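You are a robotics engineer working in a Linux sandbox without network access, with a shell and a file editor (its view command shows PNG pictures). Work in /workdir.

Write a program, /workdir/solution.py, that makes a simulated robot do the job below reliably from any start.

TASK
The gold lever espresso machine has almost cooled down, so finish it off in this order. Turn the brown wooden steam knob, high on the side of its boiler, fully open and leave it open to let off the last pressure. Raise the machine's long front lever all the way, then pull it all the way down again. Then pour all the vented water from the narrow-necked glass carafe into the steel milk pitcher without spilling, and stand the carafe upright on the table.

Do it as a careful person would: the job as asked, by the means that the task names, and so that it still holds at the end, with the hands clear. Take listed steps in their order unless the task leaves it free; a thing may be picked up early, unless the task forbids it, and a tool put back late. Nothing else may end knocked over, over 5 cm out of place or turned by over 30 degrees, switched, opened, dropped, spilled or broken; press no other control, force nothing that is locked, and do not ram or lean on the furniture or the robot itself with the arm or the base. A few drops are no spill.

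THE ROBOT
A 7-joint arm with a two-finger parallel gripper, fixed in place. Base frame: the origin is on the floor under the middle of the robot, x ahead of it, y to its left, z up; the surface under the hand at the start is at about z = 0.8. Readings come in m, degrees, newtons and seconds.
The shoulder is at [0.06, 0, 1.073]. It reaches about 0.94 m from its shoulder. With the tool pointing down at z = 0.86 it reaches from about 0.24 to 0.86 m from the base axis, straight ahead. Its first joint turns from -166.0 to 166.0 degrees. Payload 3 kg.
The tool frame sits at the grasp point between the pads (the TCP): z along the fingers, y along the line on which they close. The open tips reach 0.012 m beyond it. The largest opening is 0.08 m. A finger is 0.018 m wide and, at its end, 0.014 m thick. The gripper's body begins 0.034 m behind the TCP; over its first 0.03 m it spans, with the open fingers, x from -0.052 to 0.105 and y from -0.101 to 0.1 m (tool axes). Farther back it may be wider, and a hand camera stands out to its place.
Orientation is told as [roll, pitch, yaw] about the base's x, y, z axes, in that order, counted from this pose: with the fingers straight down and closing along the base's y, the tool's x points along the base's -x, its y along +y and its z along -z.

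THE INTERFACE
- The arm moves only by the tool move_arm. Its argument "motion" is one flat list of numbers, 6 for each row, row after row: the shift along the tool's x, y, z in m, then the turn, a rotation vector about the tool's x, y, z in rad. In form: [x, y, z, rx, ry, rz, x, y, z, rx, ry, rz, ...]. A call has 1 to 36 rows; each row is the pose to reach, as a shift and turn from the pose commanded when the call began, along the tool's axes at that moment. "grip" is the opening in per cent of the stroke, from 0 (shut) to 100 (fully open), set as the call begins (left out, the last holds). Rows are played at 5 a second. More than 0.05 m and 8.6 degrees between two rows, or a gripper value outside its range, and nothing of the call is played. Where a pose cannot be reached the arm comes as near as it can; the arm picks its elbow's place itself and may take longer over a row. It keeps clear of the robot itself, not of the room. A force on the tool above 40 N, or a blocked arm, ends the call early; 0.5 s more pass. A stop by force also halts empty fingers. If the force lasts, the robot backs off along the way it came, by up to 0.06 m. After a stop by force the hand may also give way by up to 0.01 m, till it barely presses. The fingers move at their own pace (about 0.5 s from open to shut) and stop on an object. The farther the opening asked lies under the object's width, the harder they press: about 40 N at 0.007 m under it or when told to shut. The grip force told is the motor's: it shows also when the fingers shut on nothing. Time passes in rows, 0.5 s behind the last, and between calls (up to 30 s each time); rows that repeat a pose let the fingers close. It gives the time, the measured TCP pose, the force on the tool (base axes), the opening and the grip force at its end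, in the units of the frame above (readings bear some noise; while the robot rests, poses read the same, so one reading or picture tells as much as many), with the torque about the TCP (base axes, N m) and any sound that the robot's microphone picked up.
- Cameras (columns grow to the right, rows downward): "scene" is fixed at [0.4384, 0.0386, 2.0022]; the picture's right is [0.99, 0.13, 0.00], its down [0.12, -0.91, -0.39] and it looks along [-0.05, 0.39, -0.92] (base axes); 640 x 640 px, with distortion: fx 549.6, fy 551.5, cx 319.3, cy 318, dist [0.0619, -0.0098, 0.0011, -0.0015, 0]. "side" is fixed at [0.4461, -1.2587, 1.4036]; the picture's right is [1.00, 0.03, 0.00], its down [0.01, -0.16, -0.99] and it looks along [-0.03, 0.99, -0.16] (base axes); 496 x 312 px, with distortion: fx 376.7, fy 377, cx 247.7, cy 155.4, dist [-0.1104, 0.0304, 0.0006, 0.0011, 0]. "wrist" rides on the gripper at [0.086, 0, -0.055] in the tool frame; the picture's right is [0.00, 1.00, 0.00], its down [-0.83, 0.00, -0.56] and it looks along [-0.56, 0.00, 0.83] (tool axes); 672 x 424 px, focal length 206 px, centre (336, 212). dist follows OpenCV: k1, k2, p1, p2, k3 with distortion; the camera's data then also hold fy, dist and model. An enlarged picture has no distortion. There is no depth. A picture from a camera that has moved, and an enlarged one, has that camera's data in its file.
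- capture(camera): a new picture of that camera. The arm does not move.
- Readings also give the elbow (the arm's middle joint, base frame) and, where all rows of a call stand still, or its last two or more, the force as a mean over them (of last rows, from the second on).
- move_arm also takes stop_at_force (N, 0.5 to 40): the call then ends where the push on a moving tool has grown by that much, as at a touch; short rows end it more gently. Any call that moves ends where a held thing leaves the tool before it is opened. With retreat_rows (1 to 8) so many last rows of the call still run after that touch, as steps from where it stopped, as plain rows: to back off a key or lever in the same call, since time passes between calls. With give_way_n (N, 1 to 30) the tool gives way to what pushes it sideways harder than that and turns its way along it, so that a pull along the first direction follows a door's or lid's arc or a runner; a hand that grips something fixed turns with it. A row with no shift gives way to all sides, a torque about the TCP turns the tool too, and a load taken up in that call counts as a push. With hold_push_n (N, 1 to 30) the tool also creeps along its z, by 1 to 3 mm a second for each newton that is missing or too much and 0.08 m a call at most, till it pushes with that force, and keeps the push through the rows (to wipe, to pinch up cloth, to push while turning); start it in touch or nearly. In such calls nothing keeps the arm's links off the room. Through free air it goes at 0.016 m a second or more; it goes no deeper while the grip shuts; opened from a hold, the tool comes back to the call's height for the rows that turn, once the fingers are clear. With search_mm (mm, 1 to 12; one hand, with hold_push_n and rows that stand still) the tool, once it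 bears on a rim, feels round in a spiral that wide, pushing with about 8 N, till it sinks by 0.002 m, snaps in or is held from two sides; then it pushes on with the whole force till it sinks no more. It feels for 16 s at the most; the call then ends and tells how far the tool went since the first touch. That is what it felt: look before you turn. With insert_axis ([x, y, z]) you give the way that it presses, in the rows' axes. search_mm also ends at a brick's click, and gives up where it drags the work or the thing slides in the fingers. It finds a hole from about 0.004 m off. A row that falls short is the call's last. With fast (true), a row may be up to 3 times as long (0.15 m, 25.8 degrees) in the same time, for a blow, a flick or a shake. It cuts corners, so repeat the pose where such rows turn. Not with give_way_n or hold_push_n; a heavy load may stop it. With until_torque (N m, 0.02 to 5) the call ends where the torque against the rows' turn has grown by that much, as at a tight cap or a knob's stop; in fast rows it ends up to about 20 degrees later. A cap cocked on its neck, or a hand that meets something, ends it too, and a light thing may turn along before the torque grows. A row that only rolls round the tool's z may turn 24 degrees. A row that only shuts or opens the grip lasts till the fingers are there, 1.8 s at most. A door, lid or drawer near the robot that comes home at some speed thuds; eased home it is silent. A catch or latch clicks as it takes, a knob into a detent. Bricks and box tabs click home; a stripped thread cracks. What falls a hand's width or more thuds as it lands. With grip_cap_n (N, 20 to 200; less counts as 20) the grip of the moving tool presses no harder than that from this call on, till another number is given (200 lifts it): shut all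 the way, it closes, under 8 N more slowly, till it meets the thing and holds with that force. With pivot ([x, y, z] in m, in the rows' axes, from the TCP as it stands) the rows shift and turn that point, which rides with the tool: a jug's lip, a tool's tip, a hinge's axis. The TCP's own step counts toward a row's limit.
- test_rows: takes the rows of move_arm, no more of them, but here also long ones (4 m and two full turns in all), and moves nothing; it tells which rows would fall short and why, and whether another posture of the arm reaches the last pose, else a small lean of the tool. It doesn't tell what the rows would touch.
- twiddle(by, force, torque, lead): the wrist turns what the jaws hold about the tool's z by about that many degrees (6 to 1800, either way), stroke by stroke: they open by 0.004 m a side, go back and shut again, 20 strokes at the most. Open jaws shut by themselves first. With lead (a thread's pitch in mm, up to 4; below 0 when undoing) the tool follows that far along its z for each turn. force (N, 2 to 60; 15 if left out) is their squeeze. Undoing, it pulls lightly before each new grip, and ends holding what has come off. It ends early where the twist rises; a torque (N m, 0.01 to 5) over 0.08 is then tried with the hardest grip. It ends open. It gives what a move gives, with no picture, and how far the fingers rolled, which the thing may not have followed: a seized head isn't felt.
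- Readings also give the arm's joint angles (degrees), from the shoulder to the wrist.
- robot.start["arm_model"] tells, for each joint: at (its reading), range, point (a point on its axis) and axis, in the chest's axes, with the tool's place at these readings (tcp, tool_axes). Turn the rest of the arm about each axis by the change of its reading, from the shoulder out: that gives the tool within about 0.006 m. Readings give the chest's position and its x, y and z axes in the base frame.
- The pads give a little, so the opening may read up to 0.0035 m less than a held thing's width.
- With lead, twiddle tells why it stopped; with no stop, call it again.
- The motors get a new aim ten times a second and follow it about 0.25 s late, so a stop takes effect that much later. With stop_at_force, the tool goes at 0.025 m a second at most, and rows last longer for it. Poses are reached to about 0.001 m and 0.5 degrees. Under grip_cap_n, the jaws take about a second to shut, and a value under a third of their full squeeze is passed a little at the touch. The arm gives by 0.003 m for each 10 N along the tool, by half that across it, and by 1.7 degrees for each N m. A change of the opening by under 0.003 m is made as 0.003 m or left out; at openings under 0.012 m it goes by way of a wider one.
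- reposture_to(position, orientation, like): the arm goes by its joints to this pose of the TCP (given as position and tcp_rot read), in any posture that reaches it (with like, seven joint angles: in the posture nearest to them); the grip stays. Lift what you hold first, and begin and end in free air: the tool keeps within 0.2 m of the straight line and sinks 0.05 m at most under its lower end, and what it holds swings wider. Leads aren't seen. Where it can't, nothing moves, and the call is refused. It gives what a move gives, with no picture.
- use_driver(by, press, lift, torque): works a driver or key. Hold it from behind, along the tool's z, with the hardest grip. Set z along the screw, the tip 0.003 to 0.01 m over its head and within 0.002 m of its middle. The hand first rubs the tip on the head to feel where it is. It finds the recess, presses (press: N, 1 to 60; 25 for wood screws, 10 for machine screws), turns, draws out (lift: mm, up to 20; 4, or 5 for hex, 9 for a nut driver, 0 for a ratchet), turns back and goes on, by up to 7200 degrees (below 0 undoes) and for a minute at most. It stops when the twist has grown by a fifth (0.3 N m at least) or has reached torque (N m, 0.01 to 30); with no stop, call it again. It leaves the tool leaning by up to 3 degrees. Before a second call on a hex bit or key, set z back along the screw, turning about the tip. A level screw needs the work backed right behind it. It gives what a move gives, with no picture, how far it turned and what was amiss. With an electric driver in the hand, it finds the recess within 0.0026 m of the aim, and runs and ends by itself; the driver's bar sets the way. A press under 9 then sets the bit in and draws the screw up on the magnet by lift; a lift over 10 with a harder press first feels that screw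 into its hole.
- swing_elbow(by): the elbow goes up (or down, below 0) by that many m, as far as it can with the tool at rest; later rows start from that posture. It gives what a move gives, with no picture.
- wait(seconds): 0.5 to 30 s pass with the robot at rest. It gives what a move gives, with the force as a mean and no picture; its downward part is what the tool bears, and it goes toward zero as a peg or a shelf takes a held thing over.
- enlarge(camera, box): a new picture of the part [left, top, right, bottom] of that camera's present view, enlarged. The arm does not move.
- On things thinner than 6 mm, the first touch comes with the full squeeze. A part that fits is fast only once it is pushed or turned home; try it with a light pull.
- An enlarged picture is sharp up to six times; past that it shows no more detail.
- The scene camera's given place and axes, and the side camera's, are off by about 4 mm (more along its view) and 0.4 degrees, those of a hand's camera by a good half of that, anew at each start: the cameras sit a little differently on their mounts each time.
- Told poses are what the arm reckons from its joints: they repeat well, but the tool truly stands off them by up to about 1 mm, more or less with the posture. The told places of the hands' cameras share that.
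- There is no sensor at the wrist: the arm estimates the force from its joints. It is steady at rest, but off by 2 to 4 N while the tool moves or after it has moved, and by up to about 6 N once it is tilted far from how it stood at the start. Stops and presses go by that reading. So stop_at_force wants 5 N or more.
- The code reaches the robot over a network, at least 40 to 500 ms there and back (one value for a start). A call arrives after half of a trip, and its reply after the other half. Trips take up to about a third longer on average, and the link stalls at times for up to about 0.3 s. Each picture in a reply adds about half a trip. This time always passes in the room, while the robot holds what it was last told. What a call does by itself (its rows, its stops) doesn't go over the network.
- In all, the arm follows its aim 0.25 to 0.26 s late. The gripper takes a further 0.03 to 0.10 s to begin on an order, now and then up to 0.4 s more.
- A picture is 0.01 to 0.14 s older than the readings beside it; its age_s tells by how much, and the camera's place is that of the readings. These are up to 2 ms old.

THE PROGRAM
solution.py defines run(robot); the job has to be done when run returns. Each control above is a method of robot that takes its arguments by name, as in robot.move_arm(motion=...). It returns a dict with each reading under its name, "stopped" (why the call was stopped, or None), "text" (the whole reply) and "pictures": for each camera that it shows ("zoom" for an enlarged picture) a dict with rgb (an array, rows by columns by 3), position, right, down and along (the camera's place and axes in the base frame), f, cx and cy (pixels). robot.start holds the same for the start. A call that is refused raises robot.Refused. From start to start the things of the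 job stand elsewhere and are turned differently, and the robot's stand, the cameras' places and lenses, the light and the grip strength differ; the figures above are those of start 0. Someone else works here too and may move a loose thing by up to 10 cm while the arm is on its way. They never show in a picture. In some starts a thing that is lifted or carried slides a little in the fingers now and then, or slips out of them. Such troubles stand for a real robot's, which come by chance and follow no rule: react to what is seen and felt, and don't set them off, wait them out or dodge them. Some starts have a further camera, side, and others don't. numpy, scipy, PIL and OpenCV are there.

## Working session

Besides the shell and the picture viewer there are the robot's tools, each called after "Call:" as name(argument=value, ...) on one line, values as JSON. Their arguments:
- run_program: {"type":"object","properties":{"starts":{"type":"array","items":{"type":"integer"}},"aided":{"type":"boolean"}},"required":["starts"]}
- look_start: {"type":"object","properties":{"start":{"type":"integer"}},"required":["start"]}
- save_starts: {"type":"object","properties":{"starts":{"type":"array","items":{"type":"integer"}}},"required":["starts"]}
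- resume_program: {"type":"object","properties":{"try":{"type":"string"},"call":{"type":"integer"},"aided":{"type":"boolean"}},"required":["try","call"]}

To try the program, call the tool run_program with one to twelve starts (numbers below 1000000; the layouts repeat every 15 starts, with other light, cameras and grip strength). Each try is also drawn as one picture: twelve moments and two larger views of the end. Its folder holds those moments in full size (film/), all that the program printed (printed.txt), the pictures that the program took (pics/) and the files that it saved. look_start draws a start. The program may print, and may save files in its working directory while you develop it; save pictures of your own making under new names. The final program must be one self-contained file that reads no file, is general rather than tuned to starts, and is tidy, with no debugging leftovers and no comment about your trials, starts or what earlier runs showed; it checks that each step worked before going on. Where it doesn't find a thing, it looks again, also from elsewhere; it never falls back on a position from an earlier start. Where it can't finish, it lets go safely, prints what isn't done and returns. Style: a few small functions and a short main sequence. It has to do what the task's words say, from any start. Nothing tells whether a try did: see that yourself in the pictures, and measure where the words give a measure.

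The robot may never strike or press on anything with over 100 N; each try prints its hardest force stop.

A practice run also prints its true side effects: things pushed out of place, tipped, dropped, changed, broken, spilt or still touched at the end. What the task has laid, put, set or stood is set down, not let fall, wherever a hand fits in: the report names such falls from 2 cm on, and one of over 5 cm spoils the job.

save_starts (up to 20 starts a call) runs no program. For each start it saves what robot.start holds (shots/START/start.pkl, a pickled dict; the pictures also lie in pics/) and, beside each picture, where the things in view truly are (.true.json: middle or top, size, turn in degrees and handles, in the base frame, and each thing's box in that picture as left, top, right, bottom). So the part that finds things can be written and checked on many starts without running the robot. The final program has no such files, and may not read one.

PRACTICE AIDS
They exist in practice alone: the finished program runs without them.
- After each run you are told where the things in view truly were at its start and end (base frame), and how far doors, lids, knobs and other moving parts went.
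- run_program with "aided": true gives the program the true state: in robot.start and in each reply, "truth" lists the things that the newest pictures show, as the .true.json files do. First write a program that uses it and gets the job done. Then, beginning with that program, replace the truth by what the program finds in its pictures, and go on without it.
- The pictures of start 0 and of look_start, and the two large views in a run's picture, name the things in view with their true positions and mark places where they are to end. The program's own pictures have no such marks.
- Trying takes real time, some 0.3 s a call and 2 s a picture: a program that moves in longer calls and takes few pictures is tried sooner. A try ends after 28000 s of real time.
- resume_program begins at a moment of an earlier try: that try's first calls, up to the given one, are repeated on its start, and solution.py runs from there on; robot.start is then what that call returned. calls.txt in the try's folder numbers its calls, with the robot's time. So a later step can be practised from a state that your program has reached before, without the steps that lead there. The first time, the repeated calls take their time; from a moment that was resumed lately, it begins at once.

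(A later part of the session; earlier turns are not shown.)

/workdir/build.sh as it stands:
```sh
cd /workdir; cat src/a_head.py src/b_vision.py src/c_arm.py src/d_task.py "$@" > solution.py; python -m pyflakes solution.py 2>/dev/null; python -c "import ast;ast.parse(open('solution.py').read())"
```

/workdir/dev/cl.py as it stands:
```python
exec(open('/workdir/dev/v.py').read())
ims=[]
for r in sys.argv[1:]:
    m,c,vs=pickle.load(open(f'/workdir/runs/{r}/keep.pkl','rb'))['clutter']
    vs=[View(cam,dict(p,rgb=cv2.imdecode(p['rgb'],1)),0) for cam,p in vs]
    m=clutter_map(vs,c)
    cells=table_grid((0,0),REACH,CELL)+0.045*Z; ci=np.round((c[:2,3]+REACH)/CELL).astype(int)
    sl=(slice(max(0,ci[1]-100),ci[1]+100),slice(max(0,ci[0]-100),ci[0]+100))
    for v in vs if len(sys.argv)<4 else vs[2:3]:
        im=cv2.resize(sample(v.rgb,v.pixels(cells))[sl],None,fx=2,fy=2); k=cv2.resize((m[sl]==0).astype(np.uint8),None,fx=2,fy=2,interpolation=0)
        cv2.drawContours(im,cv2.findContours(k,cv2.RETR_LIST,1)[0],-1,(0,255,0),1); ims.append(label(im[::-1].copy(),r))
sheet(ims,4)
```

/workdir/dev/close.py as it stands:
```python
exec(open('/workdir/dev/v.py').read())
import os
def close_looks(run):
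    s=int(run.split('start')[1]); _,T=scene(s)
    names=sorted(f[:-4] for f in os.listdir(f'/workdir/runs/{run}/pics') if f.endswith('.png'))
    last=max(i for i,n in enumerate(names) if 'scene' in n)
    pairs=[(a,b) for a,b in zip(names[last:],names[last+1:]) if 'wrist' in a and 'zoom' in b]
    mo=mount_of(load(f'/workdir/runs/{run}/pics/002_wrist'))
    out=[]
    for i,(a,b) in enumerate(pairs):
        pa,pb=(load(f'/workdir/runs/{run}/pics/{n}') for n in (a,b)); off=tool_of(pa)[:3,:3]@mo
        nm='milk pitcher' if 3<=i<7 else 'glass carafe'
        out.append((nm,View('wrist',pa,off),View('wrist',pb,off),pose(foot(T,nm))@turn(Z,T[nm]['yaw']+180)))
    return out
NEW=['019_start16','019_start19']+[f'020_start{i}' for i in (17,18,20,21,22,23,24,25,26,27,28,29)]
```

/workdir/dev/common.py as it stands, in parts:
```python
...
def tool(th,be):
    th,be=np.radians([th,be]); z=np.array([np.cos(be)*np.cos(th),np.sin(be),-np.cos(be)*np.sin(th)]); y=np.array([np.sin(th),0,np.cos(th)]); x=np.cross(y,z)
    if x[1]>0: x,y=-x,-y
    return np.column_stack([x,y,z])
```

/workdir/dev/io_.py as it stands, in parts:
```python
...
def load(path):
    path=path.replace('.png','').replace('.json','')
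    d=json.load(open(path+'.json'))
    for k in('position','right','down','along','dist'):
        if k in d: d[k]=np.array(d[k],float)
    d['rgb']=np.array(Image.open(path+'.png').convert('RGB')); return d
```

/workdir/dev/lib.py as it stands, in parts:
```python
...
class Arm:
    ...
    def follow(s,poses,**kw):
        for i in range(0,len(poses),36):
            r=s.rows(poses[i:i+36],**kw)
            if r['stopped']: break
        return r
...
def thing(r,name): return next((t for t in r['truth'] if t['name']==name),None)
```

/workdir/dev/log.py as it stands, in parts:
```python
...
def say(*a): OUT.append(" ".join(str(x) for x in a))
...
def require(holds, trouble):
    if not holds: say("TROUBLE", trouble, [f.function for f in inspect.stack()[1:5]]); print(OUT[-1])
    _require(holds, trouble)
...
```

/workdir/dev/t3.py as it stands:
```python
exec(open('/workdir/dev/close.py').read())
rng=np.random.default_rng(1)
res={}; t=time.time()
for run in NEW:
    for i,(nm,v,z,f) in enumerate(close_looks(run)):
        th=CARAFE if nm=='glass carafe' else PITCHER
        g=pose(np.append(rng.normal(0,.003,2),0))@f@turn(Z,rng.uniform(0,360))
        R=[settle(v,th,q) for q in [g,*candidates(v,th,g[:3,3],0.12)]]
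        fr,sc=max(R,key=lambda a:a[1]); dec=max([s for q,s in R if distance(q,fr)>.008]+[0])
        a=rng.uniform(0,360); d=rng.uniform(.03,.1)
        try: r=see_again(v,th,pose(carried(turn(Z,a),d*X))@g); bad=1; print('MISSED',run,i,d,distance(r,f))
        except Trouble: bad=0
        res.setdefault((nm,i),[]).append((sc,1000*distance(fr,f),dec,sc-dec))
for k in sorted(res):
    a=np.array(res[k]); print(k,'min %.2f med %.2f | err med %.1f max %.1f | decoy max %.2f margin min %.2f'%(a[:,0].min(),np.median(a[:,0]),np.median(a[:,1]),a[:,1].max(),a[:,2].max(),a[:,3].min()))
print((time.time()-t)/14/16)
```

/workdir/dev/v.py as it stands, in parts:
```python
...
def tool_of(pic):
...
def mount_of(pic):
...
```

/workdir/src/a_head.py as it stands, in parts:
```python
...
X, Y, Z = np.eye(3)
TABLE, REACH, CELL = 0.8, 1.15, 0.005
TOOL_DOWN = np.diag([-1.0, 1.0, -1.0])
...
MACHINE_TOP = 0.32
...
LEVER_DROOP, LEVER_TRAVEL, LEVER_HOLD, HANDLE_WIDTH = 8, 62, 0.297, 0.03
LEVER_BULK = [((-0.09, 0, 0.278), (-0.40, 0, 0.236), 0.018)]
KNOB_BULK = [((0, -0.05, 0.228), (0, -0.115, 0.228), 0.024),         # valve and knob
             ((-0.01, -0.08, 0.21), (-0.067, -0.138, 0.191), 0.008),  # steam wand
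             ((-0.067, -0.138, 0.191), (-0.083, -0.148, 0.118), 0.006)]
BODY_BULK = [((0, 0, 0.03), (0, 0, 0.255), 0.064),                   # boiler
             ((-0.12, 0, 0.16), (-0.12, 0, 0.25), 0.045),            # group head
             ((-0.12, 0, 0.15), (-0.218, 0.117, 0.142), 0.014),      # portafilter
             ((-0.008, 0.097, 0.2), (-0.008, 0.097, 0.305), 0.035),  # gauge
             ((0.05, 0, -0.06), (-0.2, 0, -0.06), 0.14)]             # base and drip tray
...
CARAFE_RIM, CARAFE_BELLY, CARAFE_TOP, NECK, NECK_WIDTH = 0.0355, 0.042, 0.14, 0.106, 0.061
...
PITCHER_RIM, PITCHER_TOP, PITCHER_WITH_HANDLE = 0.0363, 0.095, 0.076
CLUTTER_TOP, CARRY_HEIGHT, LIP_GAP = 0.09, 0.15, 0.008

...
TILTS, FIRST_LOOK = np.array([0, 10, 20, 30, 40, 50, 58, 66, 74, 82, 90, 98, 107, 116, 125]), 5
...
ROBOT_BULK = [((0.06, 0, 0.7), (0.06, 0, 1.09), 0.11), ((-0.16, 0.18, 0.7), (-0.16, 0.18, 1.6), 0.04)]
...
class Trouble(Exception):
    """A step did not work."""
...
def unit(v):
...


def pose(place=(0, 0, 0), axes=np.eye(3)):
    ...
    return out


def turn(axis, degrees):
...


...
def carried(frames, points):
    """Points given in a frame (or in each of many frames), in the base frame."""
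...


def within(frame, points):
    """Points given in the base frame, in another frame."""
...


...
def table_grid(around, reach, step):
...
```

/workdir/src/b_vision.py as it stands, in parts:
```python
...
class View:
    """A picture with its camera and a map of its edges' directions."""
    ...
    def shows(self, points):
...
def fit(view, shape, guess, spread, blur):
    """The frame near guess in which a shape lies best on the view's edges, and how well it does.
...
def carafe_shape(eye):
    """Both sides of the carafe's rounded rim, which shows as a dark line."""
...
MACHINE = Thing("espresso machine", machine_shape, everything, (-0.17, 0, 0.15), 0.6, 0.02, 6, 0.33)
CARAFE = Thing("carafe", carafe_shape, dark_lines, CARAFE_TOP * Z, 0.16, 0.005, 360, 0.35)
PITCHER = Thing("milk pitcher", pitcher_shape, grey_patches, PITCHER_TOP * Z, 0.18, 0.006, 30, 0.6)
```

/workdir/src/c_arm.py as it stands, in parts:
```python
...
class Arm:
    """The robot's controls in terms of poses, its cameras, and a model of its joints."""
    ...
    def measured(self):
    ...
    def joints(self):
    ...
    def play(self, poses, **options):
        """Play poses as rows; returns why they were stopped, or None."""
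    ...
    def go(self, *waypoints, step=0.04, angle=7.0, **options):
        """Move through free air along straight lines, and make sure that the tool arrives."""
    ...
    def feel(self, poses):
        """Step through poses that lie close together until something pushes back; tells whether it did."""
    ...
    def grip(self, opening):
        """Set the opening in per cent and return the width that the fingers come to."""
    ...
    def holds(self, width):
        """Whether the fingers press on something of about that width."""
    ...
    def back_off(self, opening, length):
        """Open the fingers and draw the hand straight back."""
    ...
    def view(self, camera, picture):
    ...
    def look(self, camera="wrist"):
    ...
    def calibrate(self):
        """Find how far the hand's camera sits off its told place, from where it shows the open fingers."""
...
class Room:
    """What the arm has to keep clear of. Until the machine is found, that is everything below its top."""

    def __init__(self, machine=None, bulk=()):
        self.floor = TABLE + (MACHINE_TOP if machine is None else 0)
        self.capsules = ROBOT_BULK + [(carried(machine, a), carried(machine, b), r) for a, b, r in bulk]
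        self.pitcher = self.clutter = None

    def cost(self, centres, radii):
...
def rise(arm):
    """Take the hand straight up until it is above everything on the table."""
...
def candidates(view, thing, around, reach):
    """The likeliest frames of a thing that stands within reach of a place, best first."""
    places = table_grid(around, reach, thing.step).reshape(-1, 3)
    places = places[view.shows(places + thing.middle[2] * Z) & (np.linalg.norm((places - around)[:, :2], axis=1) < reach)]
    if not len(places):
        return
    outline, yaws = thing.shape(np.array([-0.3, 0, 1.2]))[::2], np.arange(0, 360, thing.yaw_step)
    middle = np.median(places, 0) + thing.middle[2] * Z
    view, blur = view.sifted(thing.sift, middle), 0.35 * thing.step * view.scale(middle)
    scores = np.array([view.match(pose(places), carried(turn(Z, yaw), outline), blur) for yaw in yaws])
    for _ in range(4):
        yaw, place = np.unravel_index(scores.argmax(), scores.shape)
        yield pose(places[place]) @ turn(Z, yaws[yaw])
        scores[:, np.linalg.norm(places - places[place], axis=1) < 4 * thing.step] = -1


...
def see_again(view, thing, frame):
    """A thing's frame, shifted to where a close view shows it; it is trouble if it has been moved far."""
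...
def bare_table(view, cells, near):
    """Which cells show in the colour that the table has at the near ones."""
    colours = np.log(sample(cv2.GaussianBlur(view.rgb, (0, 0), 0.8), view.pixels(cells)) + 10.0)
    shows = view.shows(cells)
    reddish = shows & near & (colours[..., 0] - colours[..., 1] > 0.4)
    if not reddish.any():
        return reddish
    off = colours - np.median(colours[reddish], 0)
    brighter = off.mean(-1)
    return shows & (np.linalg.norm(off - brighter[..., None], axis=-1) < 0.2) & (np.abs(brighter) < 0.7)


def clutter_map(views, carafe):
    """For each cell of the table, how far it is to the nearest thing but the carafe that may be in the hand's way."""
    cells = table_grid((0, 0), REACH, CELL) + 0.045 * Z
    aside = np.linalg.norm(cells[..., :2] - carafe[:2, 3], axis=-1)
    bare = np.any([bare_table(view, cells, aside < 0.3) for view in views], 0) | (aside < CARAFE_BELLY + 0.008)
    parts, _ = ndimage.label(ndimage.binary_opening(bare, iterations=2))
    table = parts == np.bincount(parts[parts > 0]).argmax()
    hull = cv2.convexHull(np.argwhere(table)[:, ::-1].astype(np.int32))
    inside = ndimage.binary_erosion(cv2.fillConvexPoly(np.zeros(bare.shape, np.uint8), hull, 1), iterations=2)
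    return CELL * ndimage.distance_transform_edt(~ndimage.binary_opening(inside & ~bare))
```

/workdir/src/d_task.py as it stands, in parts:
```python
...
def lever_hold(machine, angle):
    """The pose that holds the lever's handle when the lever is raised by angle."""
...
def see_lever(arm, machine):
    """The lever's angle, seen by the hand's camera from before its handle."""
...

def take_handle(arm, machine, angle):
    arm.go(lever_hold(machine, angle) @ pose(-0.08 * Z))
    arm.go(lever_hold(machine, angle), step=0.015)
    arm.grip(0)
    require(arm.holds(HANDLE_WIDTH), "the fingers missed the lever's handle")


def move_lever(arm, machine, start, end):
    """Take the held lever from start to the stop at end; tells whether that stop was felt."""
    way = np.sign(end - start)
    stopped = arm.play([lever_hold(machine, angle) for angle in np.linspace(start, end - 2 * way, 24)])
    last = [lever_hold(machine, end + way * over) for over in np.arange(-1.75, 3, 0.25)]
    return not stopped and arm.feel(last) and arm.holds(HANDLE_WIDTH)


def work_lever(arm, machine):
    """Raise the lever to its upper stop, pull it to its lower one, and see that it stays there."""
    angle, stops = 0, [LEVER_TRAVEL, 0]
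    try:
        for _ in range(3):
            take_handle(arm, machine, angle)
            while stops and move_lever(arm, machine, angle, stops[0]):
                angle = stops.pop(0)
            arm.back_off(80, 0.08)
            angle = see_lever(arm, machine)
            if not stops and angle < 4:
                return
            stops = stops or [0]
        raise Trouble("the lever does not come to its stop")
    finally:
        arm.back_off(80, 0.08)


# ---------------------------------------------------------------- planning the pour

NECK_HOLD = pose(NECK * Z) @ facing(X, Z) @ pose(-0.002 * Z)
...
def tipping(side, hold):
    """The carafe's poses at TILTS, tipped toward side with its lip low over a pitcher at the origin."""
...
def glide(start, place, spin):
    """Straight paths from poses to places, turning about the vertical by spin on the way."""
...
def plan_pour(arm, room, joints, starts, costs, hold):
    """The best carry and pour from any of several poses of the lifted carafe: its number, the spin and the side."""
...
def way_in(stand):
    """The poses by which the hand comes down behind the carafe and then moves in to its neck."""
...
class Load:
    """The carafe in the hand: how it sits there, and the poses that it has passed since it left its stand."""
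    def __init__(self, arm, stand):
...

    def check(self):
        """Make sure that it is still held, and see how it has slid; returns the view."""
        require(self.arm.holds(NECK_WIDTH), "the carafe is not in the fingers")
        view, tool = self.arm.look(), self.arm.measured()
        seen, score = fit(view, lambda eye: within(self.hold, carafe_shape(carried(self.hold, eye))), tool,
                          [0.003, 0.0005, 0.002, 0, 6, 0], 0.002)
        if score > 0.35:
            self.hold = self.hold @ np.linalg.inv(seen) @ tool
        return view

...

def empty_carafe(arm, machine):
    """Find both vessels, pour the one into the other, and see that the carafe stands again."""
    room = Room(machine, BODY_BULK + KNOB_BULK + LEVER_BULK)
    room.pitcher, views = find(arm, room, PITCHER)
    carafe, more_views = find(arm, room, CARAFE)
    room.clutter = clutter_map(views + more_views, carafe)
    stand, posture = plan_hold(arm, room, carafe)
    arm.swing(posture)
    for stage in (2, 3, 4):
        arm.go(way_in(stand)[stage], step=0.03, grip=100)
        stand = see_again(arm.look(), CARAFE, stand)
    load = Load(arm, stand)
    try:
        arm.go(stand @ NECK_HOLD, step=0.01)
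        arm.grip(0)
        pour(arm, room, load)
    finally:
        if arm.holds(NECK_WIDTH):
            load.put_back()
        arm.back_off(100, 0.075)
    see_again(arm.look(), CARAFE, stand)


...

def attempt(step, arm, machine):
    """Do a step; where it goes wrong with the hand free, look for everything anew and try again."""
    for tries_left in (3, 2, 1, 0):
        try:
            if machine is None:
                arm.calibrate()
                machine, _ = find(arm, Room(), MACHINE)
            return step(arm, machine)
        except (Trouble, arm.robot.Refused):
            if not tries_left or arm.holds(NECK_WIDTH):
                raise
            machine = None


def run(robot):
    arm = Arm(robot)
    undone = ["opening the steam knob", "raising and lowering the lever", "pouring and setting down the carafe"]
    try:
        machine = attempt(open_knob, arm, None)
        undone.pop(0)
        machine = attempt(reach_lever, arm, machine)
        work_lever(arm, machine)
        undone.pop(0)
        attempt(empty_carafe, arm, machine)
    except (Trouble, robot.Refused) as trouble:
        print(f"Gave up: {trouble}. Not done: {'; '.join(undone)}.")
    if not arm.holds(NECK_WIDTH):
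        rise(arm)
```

View /workdir/dev/a.png

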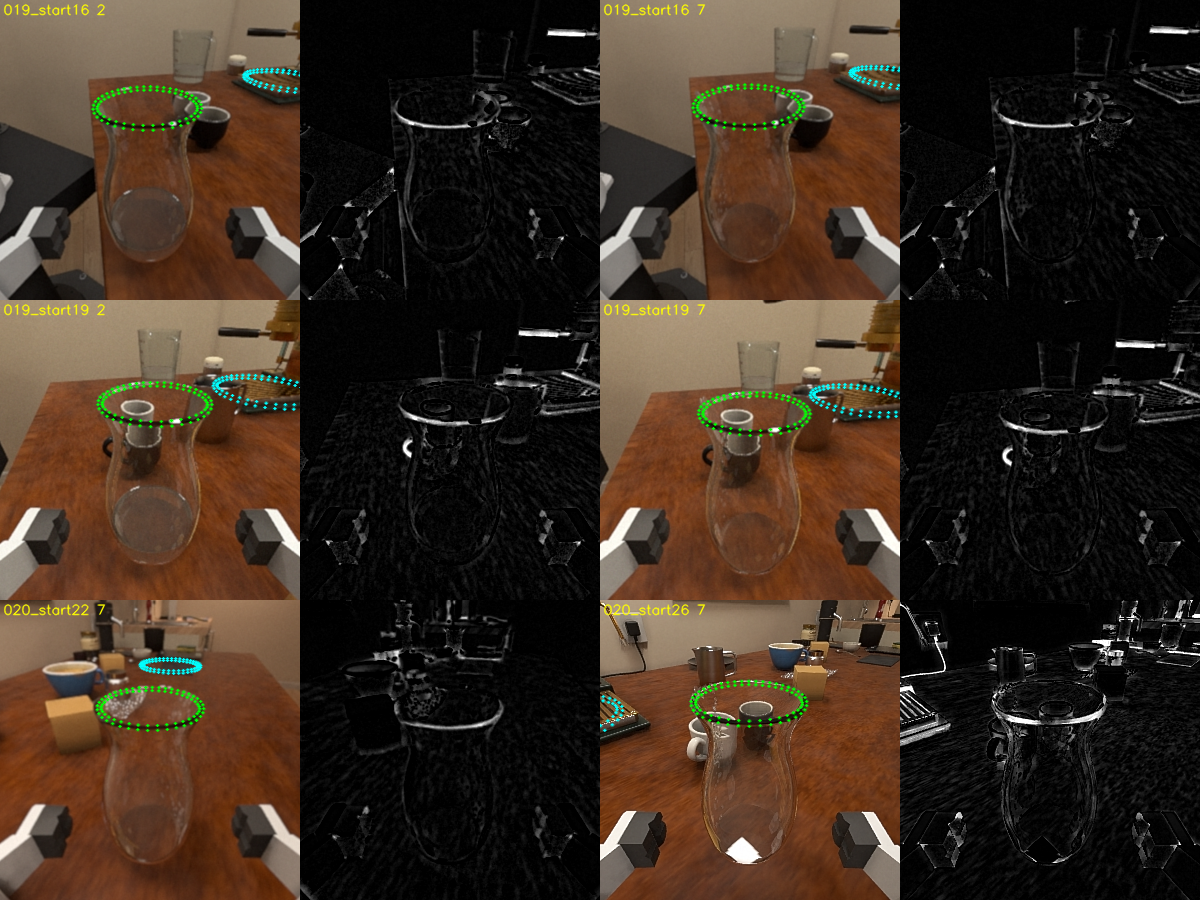

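```bash
cd /workdir && python - <<'E'
p='src/c_arm.py'; s=open(p).read()
a=s.index('    """The likeliest frames of a thing'); b=s.index("    if not len(places):")
s=s[:a]+'''    """The likeliest frames of a thing that stands within reach of a place and is seen from above, best first."""
    places = table_grid(around, reach, thing.step).reshape(-1, 3)
    places = places[np.linalg.norm((places - around)[:, :2], axis=1) < reach]
    middles = places + thing.middle[2] * Z
    places = places[view.shows(middles) & (unit(view.eye - middles) @ Z > 0.5)]
'''+s[b:]
open(p,'w').write(s)
p='src/d_task.py'; s=open(p).read()
s=s.replace('''        arm.back_off(100, 0.075)
    see_again(arm.look(), CARAFE, stand)''','''        arm.back_off(100, 0.075)
    arm.go(way_in(stand)[3])
    see_again(arm.look(), CARAFE, stand)''')
open(p,'w').write(s)
E
python dev/t3.py; python dev/cl.py 020_start17 020_start18 020_start20 020_start21 020_start22 020_start23 020_start24 020_start25 020_start26 020_start27 020_start28 020_start29
```

```text
('glass carafe', 0) min 0.58 med 0.65 | err med 1.0 max 1.7 | decoy max 0.27 margin min 0.40
('glass carafe', 1) min 0.48 med 0.57 | err med 1.0 max 1.8 | decoy max 0.26 margin min 0.31
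('glass carafe', 2) min 0.39 med 0.48 | err med 1.2 max 5.7 | decoy max 0.26 margin min 0.22
('glass carafe', 7) min 0.35 med 0.47 | err med 3.0 max 6.6 | decoy max 0.26 margin min 0.15
('milk pitcher', 3) min 0.74 med 0.88 | err med 0.9 max 2.9 | decoy max 0.45 margin min 0.31
('milk pitcher', 4) min 0.78 med 0.89 | err med 0.9 max 3.0 | decoy max 0.50 margin min 0.32
('milk pitcher', 5) min 0.74 med 0.83 | err med 1.1 max 2.7 | decoy max 0.49 margin min 0.31
('milk pitcher', 6) min 0.67 med 0.75 | err med 1.0 max 2.8 | decoy max 0.48 margin min 0.20
0.47688378925834385
```

View /workdir/dev/a.png

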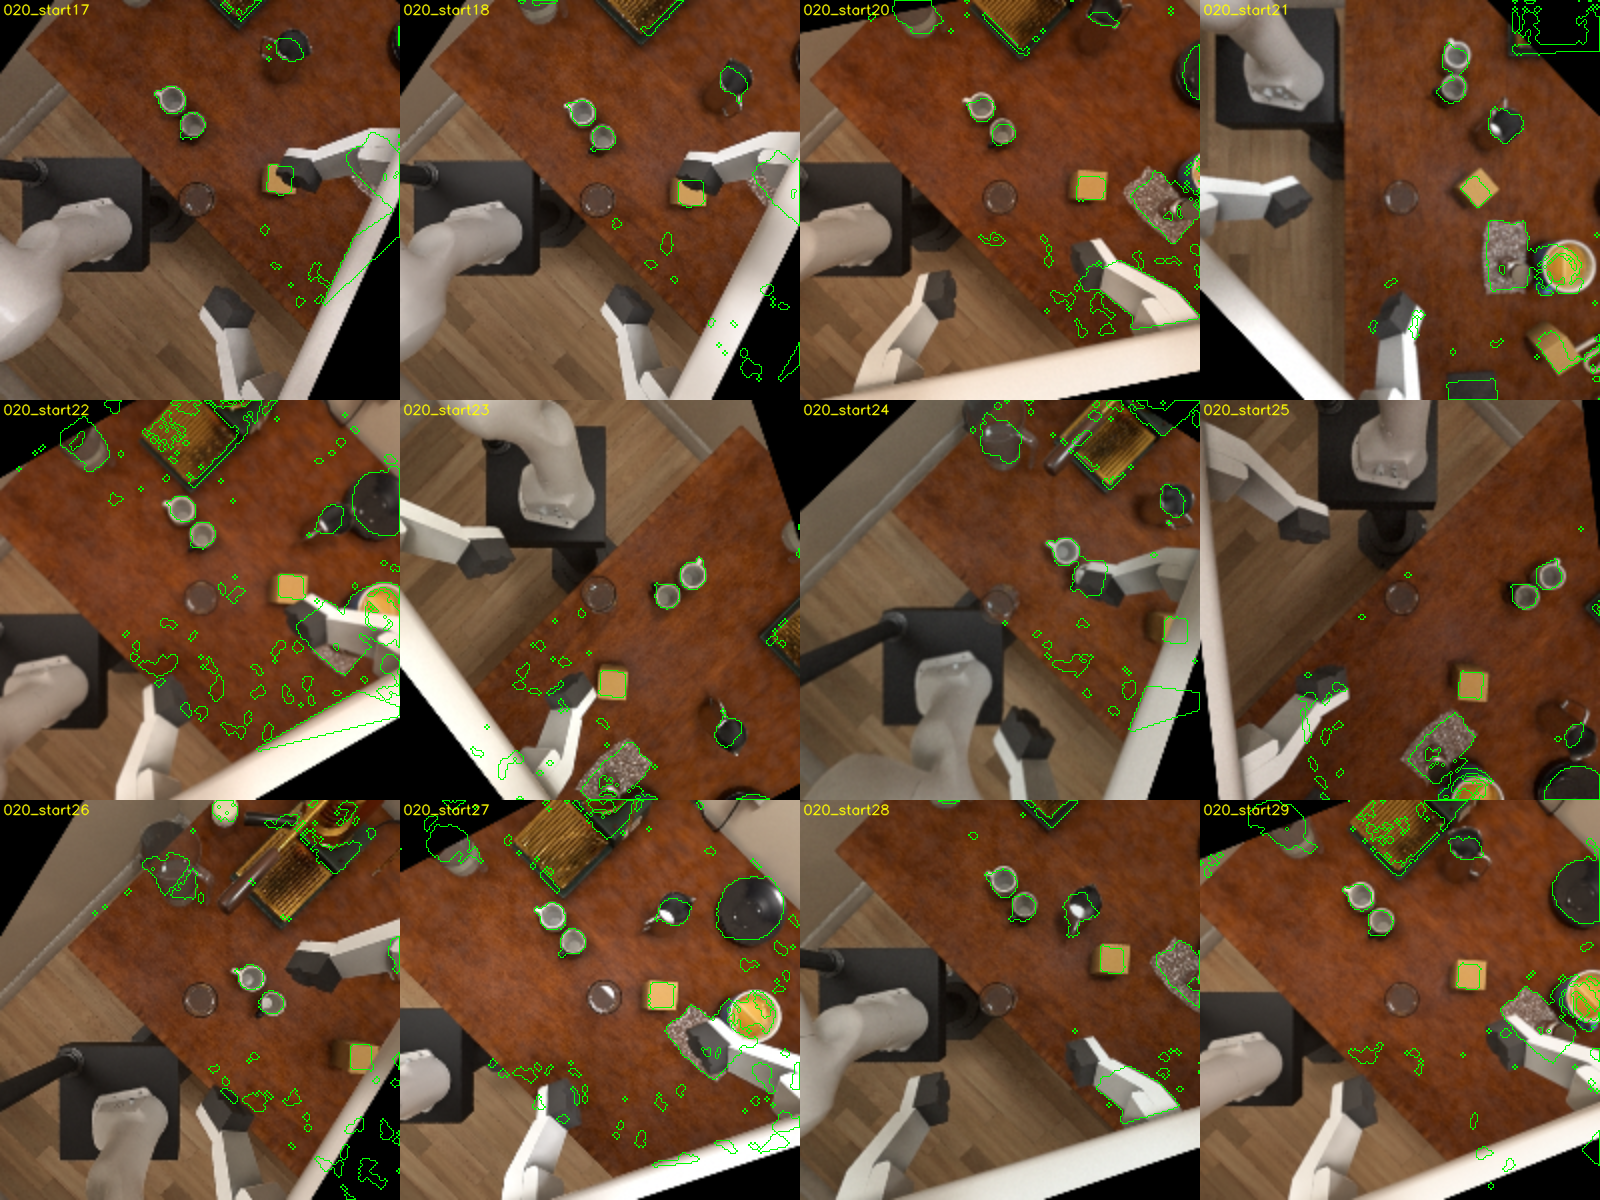

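```bash
cd /workdir && python - <<'E'
p='src/c_arm.py'; s=open(p).read()
s=s.replace("axis=-1) < 0.2) & (np.abs(brighter) < 0.7)","axis=-1) < 0.27) & (np.abs(brighter) < 0.7)")
s=s.replace("ndimage.binary_opening(inside & ~bare))","ndimage.binary_opening(inside & ~bare, iterations=2))")
open(p,'w').write(s)
E
python dev/cl.py 020_start17 020_start18 020_start20 020_start21 020_start22 020_start23 020_start24 020_start25 020_start26 020_start27 020_start28 020_start29
```

```text
(no output)
```

View /workdir/dev/a.png

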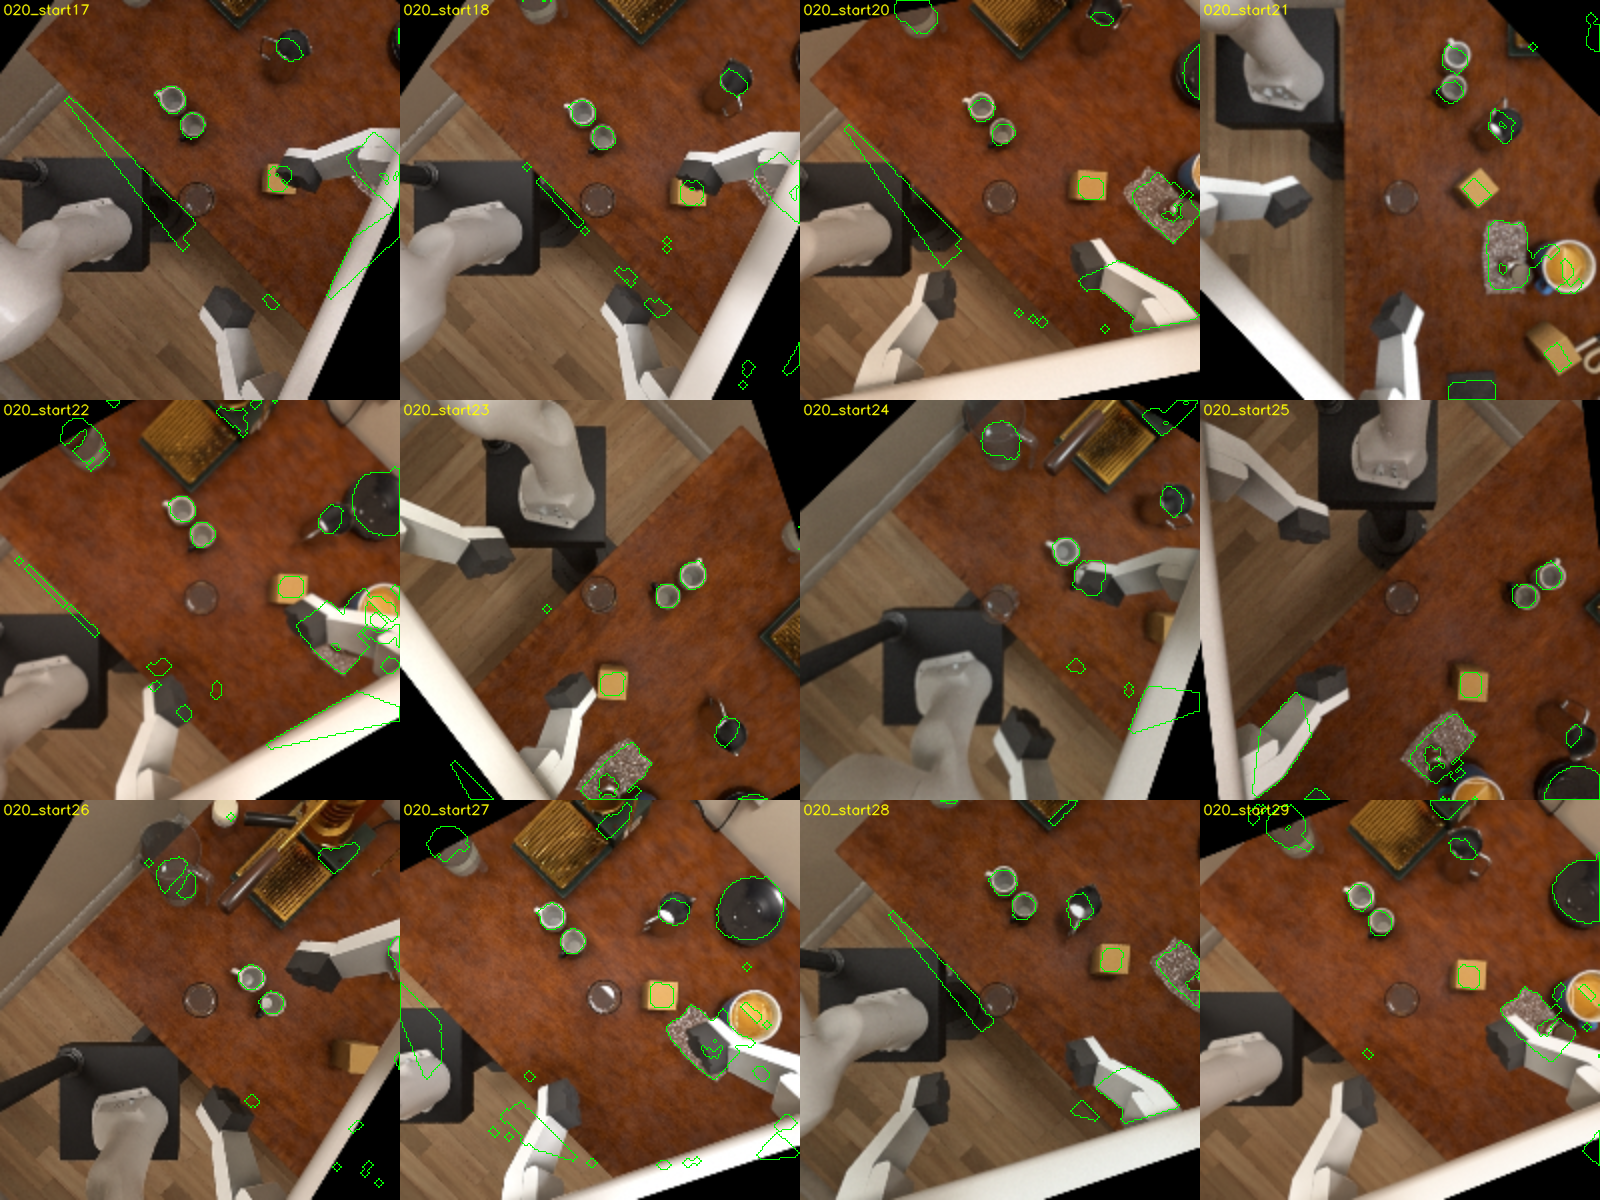

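```bash
cd /workdir && python - <<'E'
p='src/c_arm.py'; s=open(p).read()
s=s.replace("axis=-1) < 0.27) &","axis=-1) < 0.2) &")
s=s.replace("inside & ~bare, iterations=2))","inside & ~bare, np.ones((5, 5))))")
open(p,'w').write(s)
E
python dev/cl.py 020_start17 020_start18 020_start20 020_start21 020_start22 020_start23 020_start24 020_start25 020_start26 020_start27 020_start28 020_start29; python -c "
from PIL import Image; i=Image.open('/workdir/dev/a.png'); i.resize((1200,900)).save('/workdir/dev/a.png')"
```

```text
(no output)
```

View /workdir/dev/a.png

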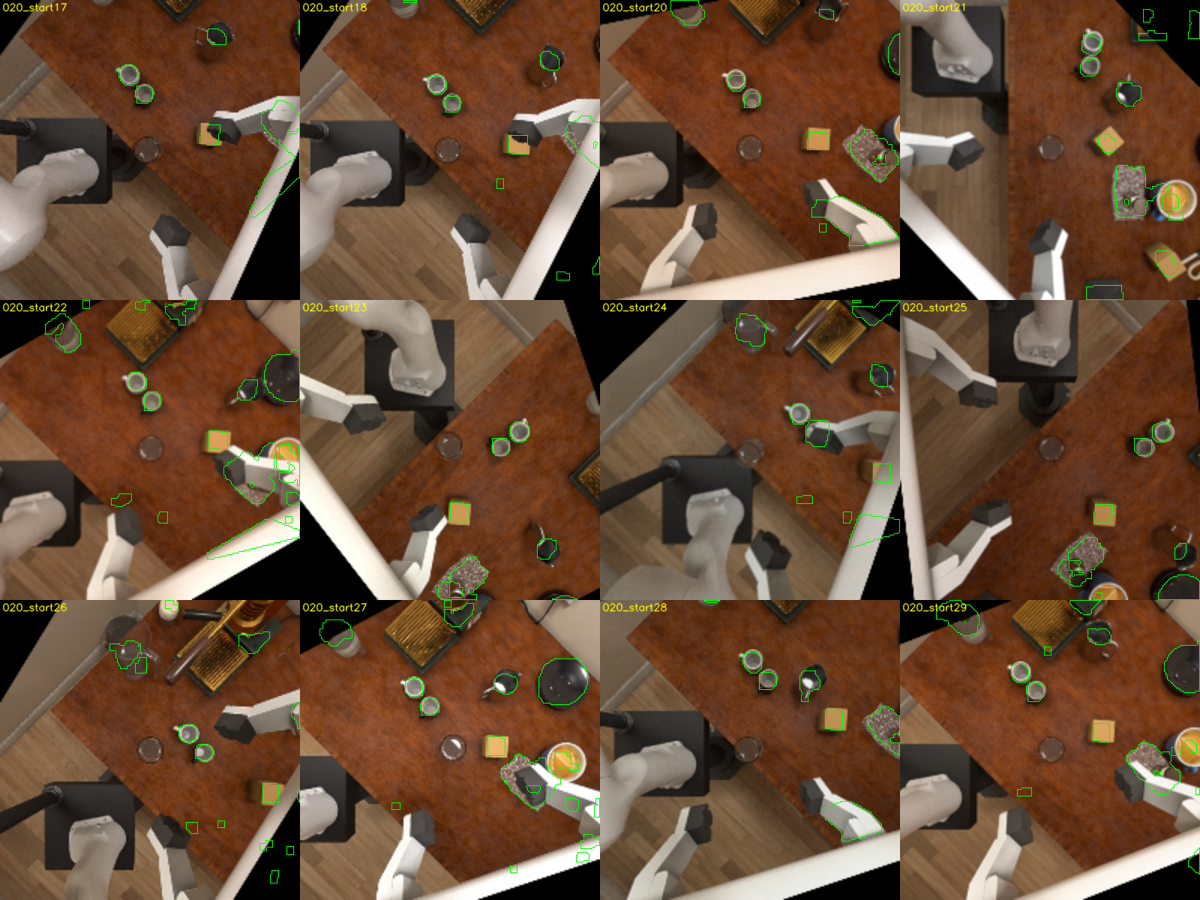

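```bash
cd /workdir && grep -h "fit check" runs/020_*/log.txt runs/019_*/log.txt | awk '{print $5}' | sort -n | head -5 | tr '\n' ' '; cat > dev/t5.py <<'E'
exec(open('/workdir/dev/close.py').read())
rng=np.random.default_rng(0)
def track(view,tool,hold,sp,bl):
    seen,score=fit(view,lambda eye: within(hold,carafe_shape(carried(hold,eye))),tool,sp,bl)
    return hold@np.linalg.inv(seen)@tool,score
res={}
for run in NEW:
    names=sorted(f[:-4] for f in os.listdir(f'/workdir/runs/{run}/pics') if f.endswith('.png'))
    W=[n for n in names if 'wrist' in n][-16:-1]
    mo=mount_of(load(f'/workdir/runs/{run}/pics/002_wrist'))
    for n in W[::2]:
        p=load(f'/workdir/runs/{run}/pics/{n}'); tool=tool_of(p); v=View('wrist',p,tool[:3,:3]@mo)
        h0,s0=track(v,tool,NECK_HOLD,[0.003,0.0005,0.002,0,6,0],0.002)
        for nm,sp,bl in (('now',[0.003,0.0005,0.002,0,6,0],0.002),('wide',[0.005,0.0005,0.003,0,6,0],0.003)):
            for dz,rot in ((0,0),(.01,0),(.02,0),(0,15),(.01,-15),(0,30)):
                h,s=track(v,tool,h0@pose((-dz,0,0))@turn(Y,rot),sp,bl)
                lip=lambda h:within(h,(0,CARAFE_RIM,CARAFE_TOP))
                res.setdefault((nm,dz,rot),[]).append((1000*np.linalg.norm(lip(h)-lip(h0)),s))
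for k,a in res.items():
    a=np.array(a); bad=a[:,0]>4
    print(k,'n',len(a),'err med %.1f p95 %.1f'%(np.median(a[:,0]),np.percentile(a[:,0],95)),'lost',bad.sum(),'lost scores',np.sort(a[bad,1])[::-1][:5].round(2),'min good score %.2f'%a[~bad,1].min())
E
python dev/t5.py
```

```text
0.46 0.46 0.48 0.48 0.49 ('now', 0, 0) n 112 err med 0.0 p95 0.3 lost 0 lost scores [] min good score 0.46
('now', 0.01, 0) n 112 err med 0.0 p95 0.3 lost 0 lost scores [] min good score 0.46
('now', 0.02, 0) n 112 err med 0.1 p95 32.5 lost 16 lost scores [0.45 0.38 0.35 0.34 0.33] min good score 0.46
('now', 0, 15) n 112 err med 0.2 p95 0.6 lost 0 lost scores [] min good score 0.45
('now', 0.01, -15) n 112 err med 0.1 p95 0.6 lost 0 lost scores [] min good score 0.45
('now', 0, 30) n 112 err med 1.1 p95 2.7 lost 5 lost scores [0.48 0.45 0.36 0.32 0.26] min good score 0.43
('wide', 0, 0) n 112 err med 0.0 p95 0.3 lost 0 lost scores [] min good score 0.46
('wide', 0.01, 0) n 112 err med 0.0 p95 0.4 lost 0 lost scores [] min good score 0.46
('wide', 0.02, 0) n 112 err med 0.1 p95 0.7 lost 3 lost scores [0.41 0.35 0.31] min good score 0.46
('wide', 0, 15) n 112 err med 0.2 p95 0.5 lost 0 lost scores [] min good score 0.45
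('wide', 0.01, -15) n 112 err med 0.1 p95 0.8 lost 1 lost scores [0.43] min good score 0.45
('wide', 0, 30) n 112 err med 1.1 p95 26.2 lost 20 lost scores [0.42 0.42 0.4  0.38 0.37] min good score 0.43
```

```bash
cd /workdir && python - <<'E'
p='src/d_task.py'; s=open(p).read()
a=s.index("def take_handle("); b=s.index("# ---------------------------------------------------------------- planning the pour")
s=s[:a]+'''def move_lever(arm, machine, start, end):
    """Take the held lever from start to the stop at end; tells whether that stop was felt."""
    way = np.sign(end - start)
    arc = [lever_hold(machine, angle) for angle in np.linspace(start, end - 2 * way, 24)]
    last = [lever_hold(machine, end + way * over) for over in np.arange(-1.75, 3, 0.25)]
    return arm.holds(HANDLE_WIDTH) and not arm.play(arc) and arm.feel(last) and arm.holds(HANDLE_WIDTH)


def work_lever(arm, machine):
    """Raise the lever to its upper stop, pull it to its lower one, and see that it stays there."""
    angle, stops = 0, [LEVER_TRAVEL, 0]
    for _ in range(3):
        arm.go(lever_hold(machine, angle) @ pose(-0.08 * Z))
        try:
            arm.go(lever_hold(machine, angle), step=0.015)
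            arm.grip(0)
            while stops and move_lever(arm, machine, angle, stops[0]):
                angle = stops.pop(0)
        finally:
            arm.back_off(80, 0.08)
        angle = see_lever(arm, machine)
        if not stops and angle < 4:
            return
        stops = stops or [0]
    raise Trouble("the lever does not come to its stop")


'''+s[b:]
a=s.index("    def check(self):"); b=s.index("def empty_carafe(")
s=s[:a]+'''    def follow(self, view):
        """See how it has slid in the fingers; tells whether the view shows it there."""
        tool = self.arm.measured()
        seen, score = fit(view, lambda eye: within(self.hold, carafe_shape(carried(self.hold, eye))), tool,
                          [0.005, 0.0005, 0.002, 0, 7, 0], 0.003)
        if score > CARAFE.least:
            self.hold = self.hold @ np.linalg.inv(seen) @ tool
        return score > CARAFE.least

    def check(self):
        """Make sure that it is still held; returns the view that shows it."""
        view = self.arm.look()
        require(self.arm.holds(NECK_WIDTH) and self.follow(view), "the carafe is not in the fingers as it should be")
        return view

    def move(self, poses, **pace):
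        self.arm.go(*(poses @ self.hold), **pace)
        self.trail += list(poses)
        return self.check()

    def put_back(self):
        """Bring it back the way it came, lower it until the table is felt, and let go gently."""
        self.arm.go(*(passed @ self.hold for passed in self.trail[::-1]), step=0.03, angle=5.5)
        unsure = 0.006 if self.follow(self.arm.look()) else FIRST_LIFT
        steps = pose(np.outer(np.arange(unsure, -0.02, -0.001), Z)) @ self.stand @ self.hold
        self.arm.go(steps[0], step=0.005)
        require(self.arm.feel(steps[1:]), "the table is not felt under the carafe")
        for opening in np.linspace(self.arm.reading["width"] / 0.0008 + 4, 100, 5):
            self.arm.grip(opening)


def pour(arm, room, load):
    """Lift the carafe, carry it to the pitcher, and tip it slowly until it is empty."""
    load.check()
    for height in (FIRST_LIFT, CARRY_HEIGHT):
        load.move(pose([height * Z]) @ load.stand, step=0.015)
    lifted = load.trail[-1]
    _, spin, side = plan_pour(arm, room, arm.joints()[None], lifted[None], np.zeros(1), load.hold)
    over = pose(room.pitcher[:3, 3], lifted[:3, :3]) @ turn(Z, spin)
    load.move(glide(lifted, (over @ tipping(side, load.hold))[0, :3, 3], spin)[1:], step=0.025, angle=5)
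    view = load.move(over @ tipping(side, load.hold)[1:FIRST_LOOK + 1], step=0.015, angle=5.5)
    for stage in range(FIRST_LOOK + 1, len(TILTS)):
        if TILTS[stage] < 90:
            over = see_again(view, PITCHER, over)
        view = load.move(over @ tipping(side, load.hold)[[stage]], step=0.004, angle=1)
    arm.reading = arm.robot.wait(seconds=2)


'''+s[b:]
s=s.replace("    room = Room(machine, BODY_BULK + KNOB_BULK + LEVER_BULK)\n","    room = Room(machine)\n")
a=s.index("def attempt("); b=s.index("def run(")
s=s[:a]+'''def attempt(step, arm, machine=None):
    """Do a step; where it goes wrong with the hand free, look for everything anew and try again."""
    for tried in range(TRIES):
        try:
            if tried or machine is None:
                arm.calibrate()
                machine, _ = find(arm, Room(machine), MACHINE)
            return step(arm, machine)
        except (Trouble, arm.robot.Refused):
            if tried == TRIES - 1 or arm.holds(NECK_WIDTH):
                raise


'''+s[b:]
s=s.replace("attempt(open_knob, arm, None)","attempt(open_knob, arm)")
open(p,'w').write(s)
p='src/a_head.py'; s=open(p).read()
s=s.replace("CLUTTER_TOP, CARRY_HEIGHT, LIP_GAP = 0.09, 0.15, 0.008","CLUTTER_TOP, FIRST_LIFT, CARRY_HEIGHT, LIP_GAP = 0.09, 0.03, 0.15, 0.008")
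s=s.replace("TABLE, REACH, CELL = 0.8, 1.15, 0.005","TABLE, REACH, CELL, TRIES = 0.8, 1.15, 0.005, 4")
open(p,'w').write(s)
p='src/c_arm.py'; s=open(p).read()
s=s.replace('''    def __init__(self, machine=None, bulk=()):
        self.floor = TABLE + (MACHINE_TOP if machine is None else 0)
        self.capsules = ROBOT_BULK + [(carried(machine, a), carried(machine, b), r) for a, b, r in bulk]
        self.pitcher = self.clutter = None
''','''    def __init__(self, machine, bulk=BODY_BULK + KNOB_BULK + LEVER_BULK):
        self.floor, self.capsules, self.pitcher, self.clutter = TABLE + MACHINE_TOP, ROBOT_BULK, None, None
        if machine is not None:
            self.floor = TABLE
            self.capsules = ROBOT_BULK + [(carried(machine, a), carried(machine, b), r) for a, b, r in bulk]
''')
open(p,'w').write(s)
E
cat > dev/fake.py <<'E'

# ---- fault injection: moved carafe, moved pitcher, lost grip
STATE = {"try": 0}
_find = find
def find(arm, room, thing):
    f, v = _find(arm, room, thing)
    if thing is PITCHER: STATE["try"] += 1; say("TRY", STATE["try"])
    if thing is CARAFE and STATE["try"] == 1: f = pose((0.04, 0.05, 0)) @ f
    if thing is PITCHER and STATE["try"] == 2: f = pose((-0.06, -0.05, 0)) @ f
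    return f, v
_move = Load.move
def move(self, poses, **pace):
    if STATE["try"] == 3 and not self.trail:
        self.arm.go(pose(0.004 * Z) @ self.stand @ self.hold); self.arm.grip(100)
    return _move(self, poses, **pace)
Load.move = move
def _run(robot):
    arm = Arm(robot)
    attempt(empty_carafe, arm)
    rise(arm)
E
sh build.sh dev/log.py dev/fake.py
```

```text
(no output)
```

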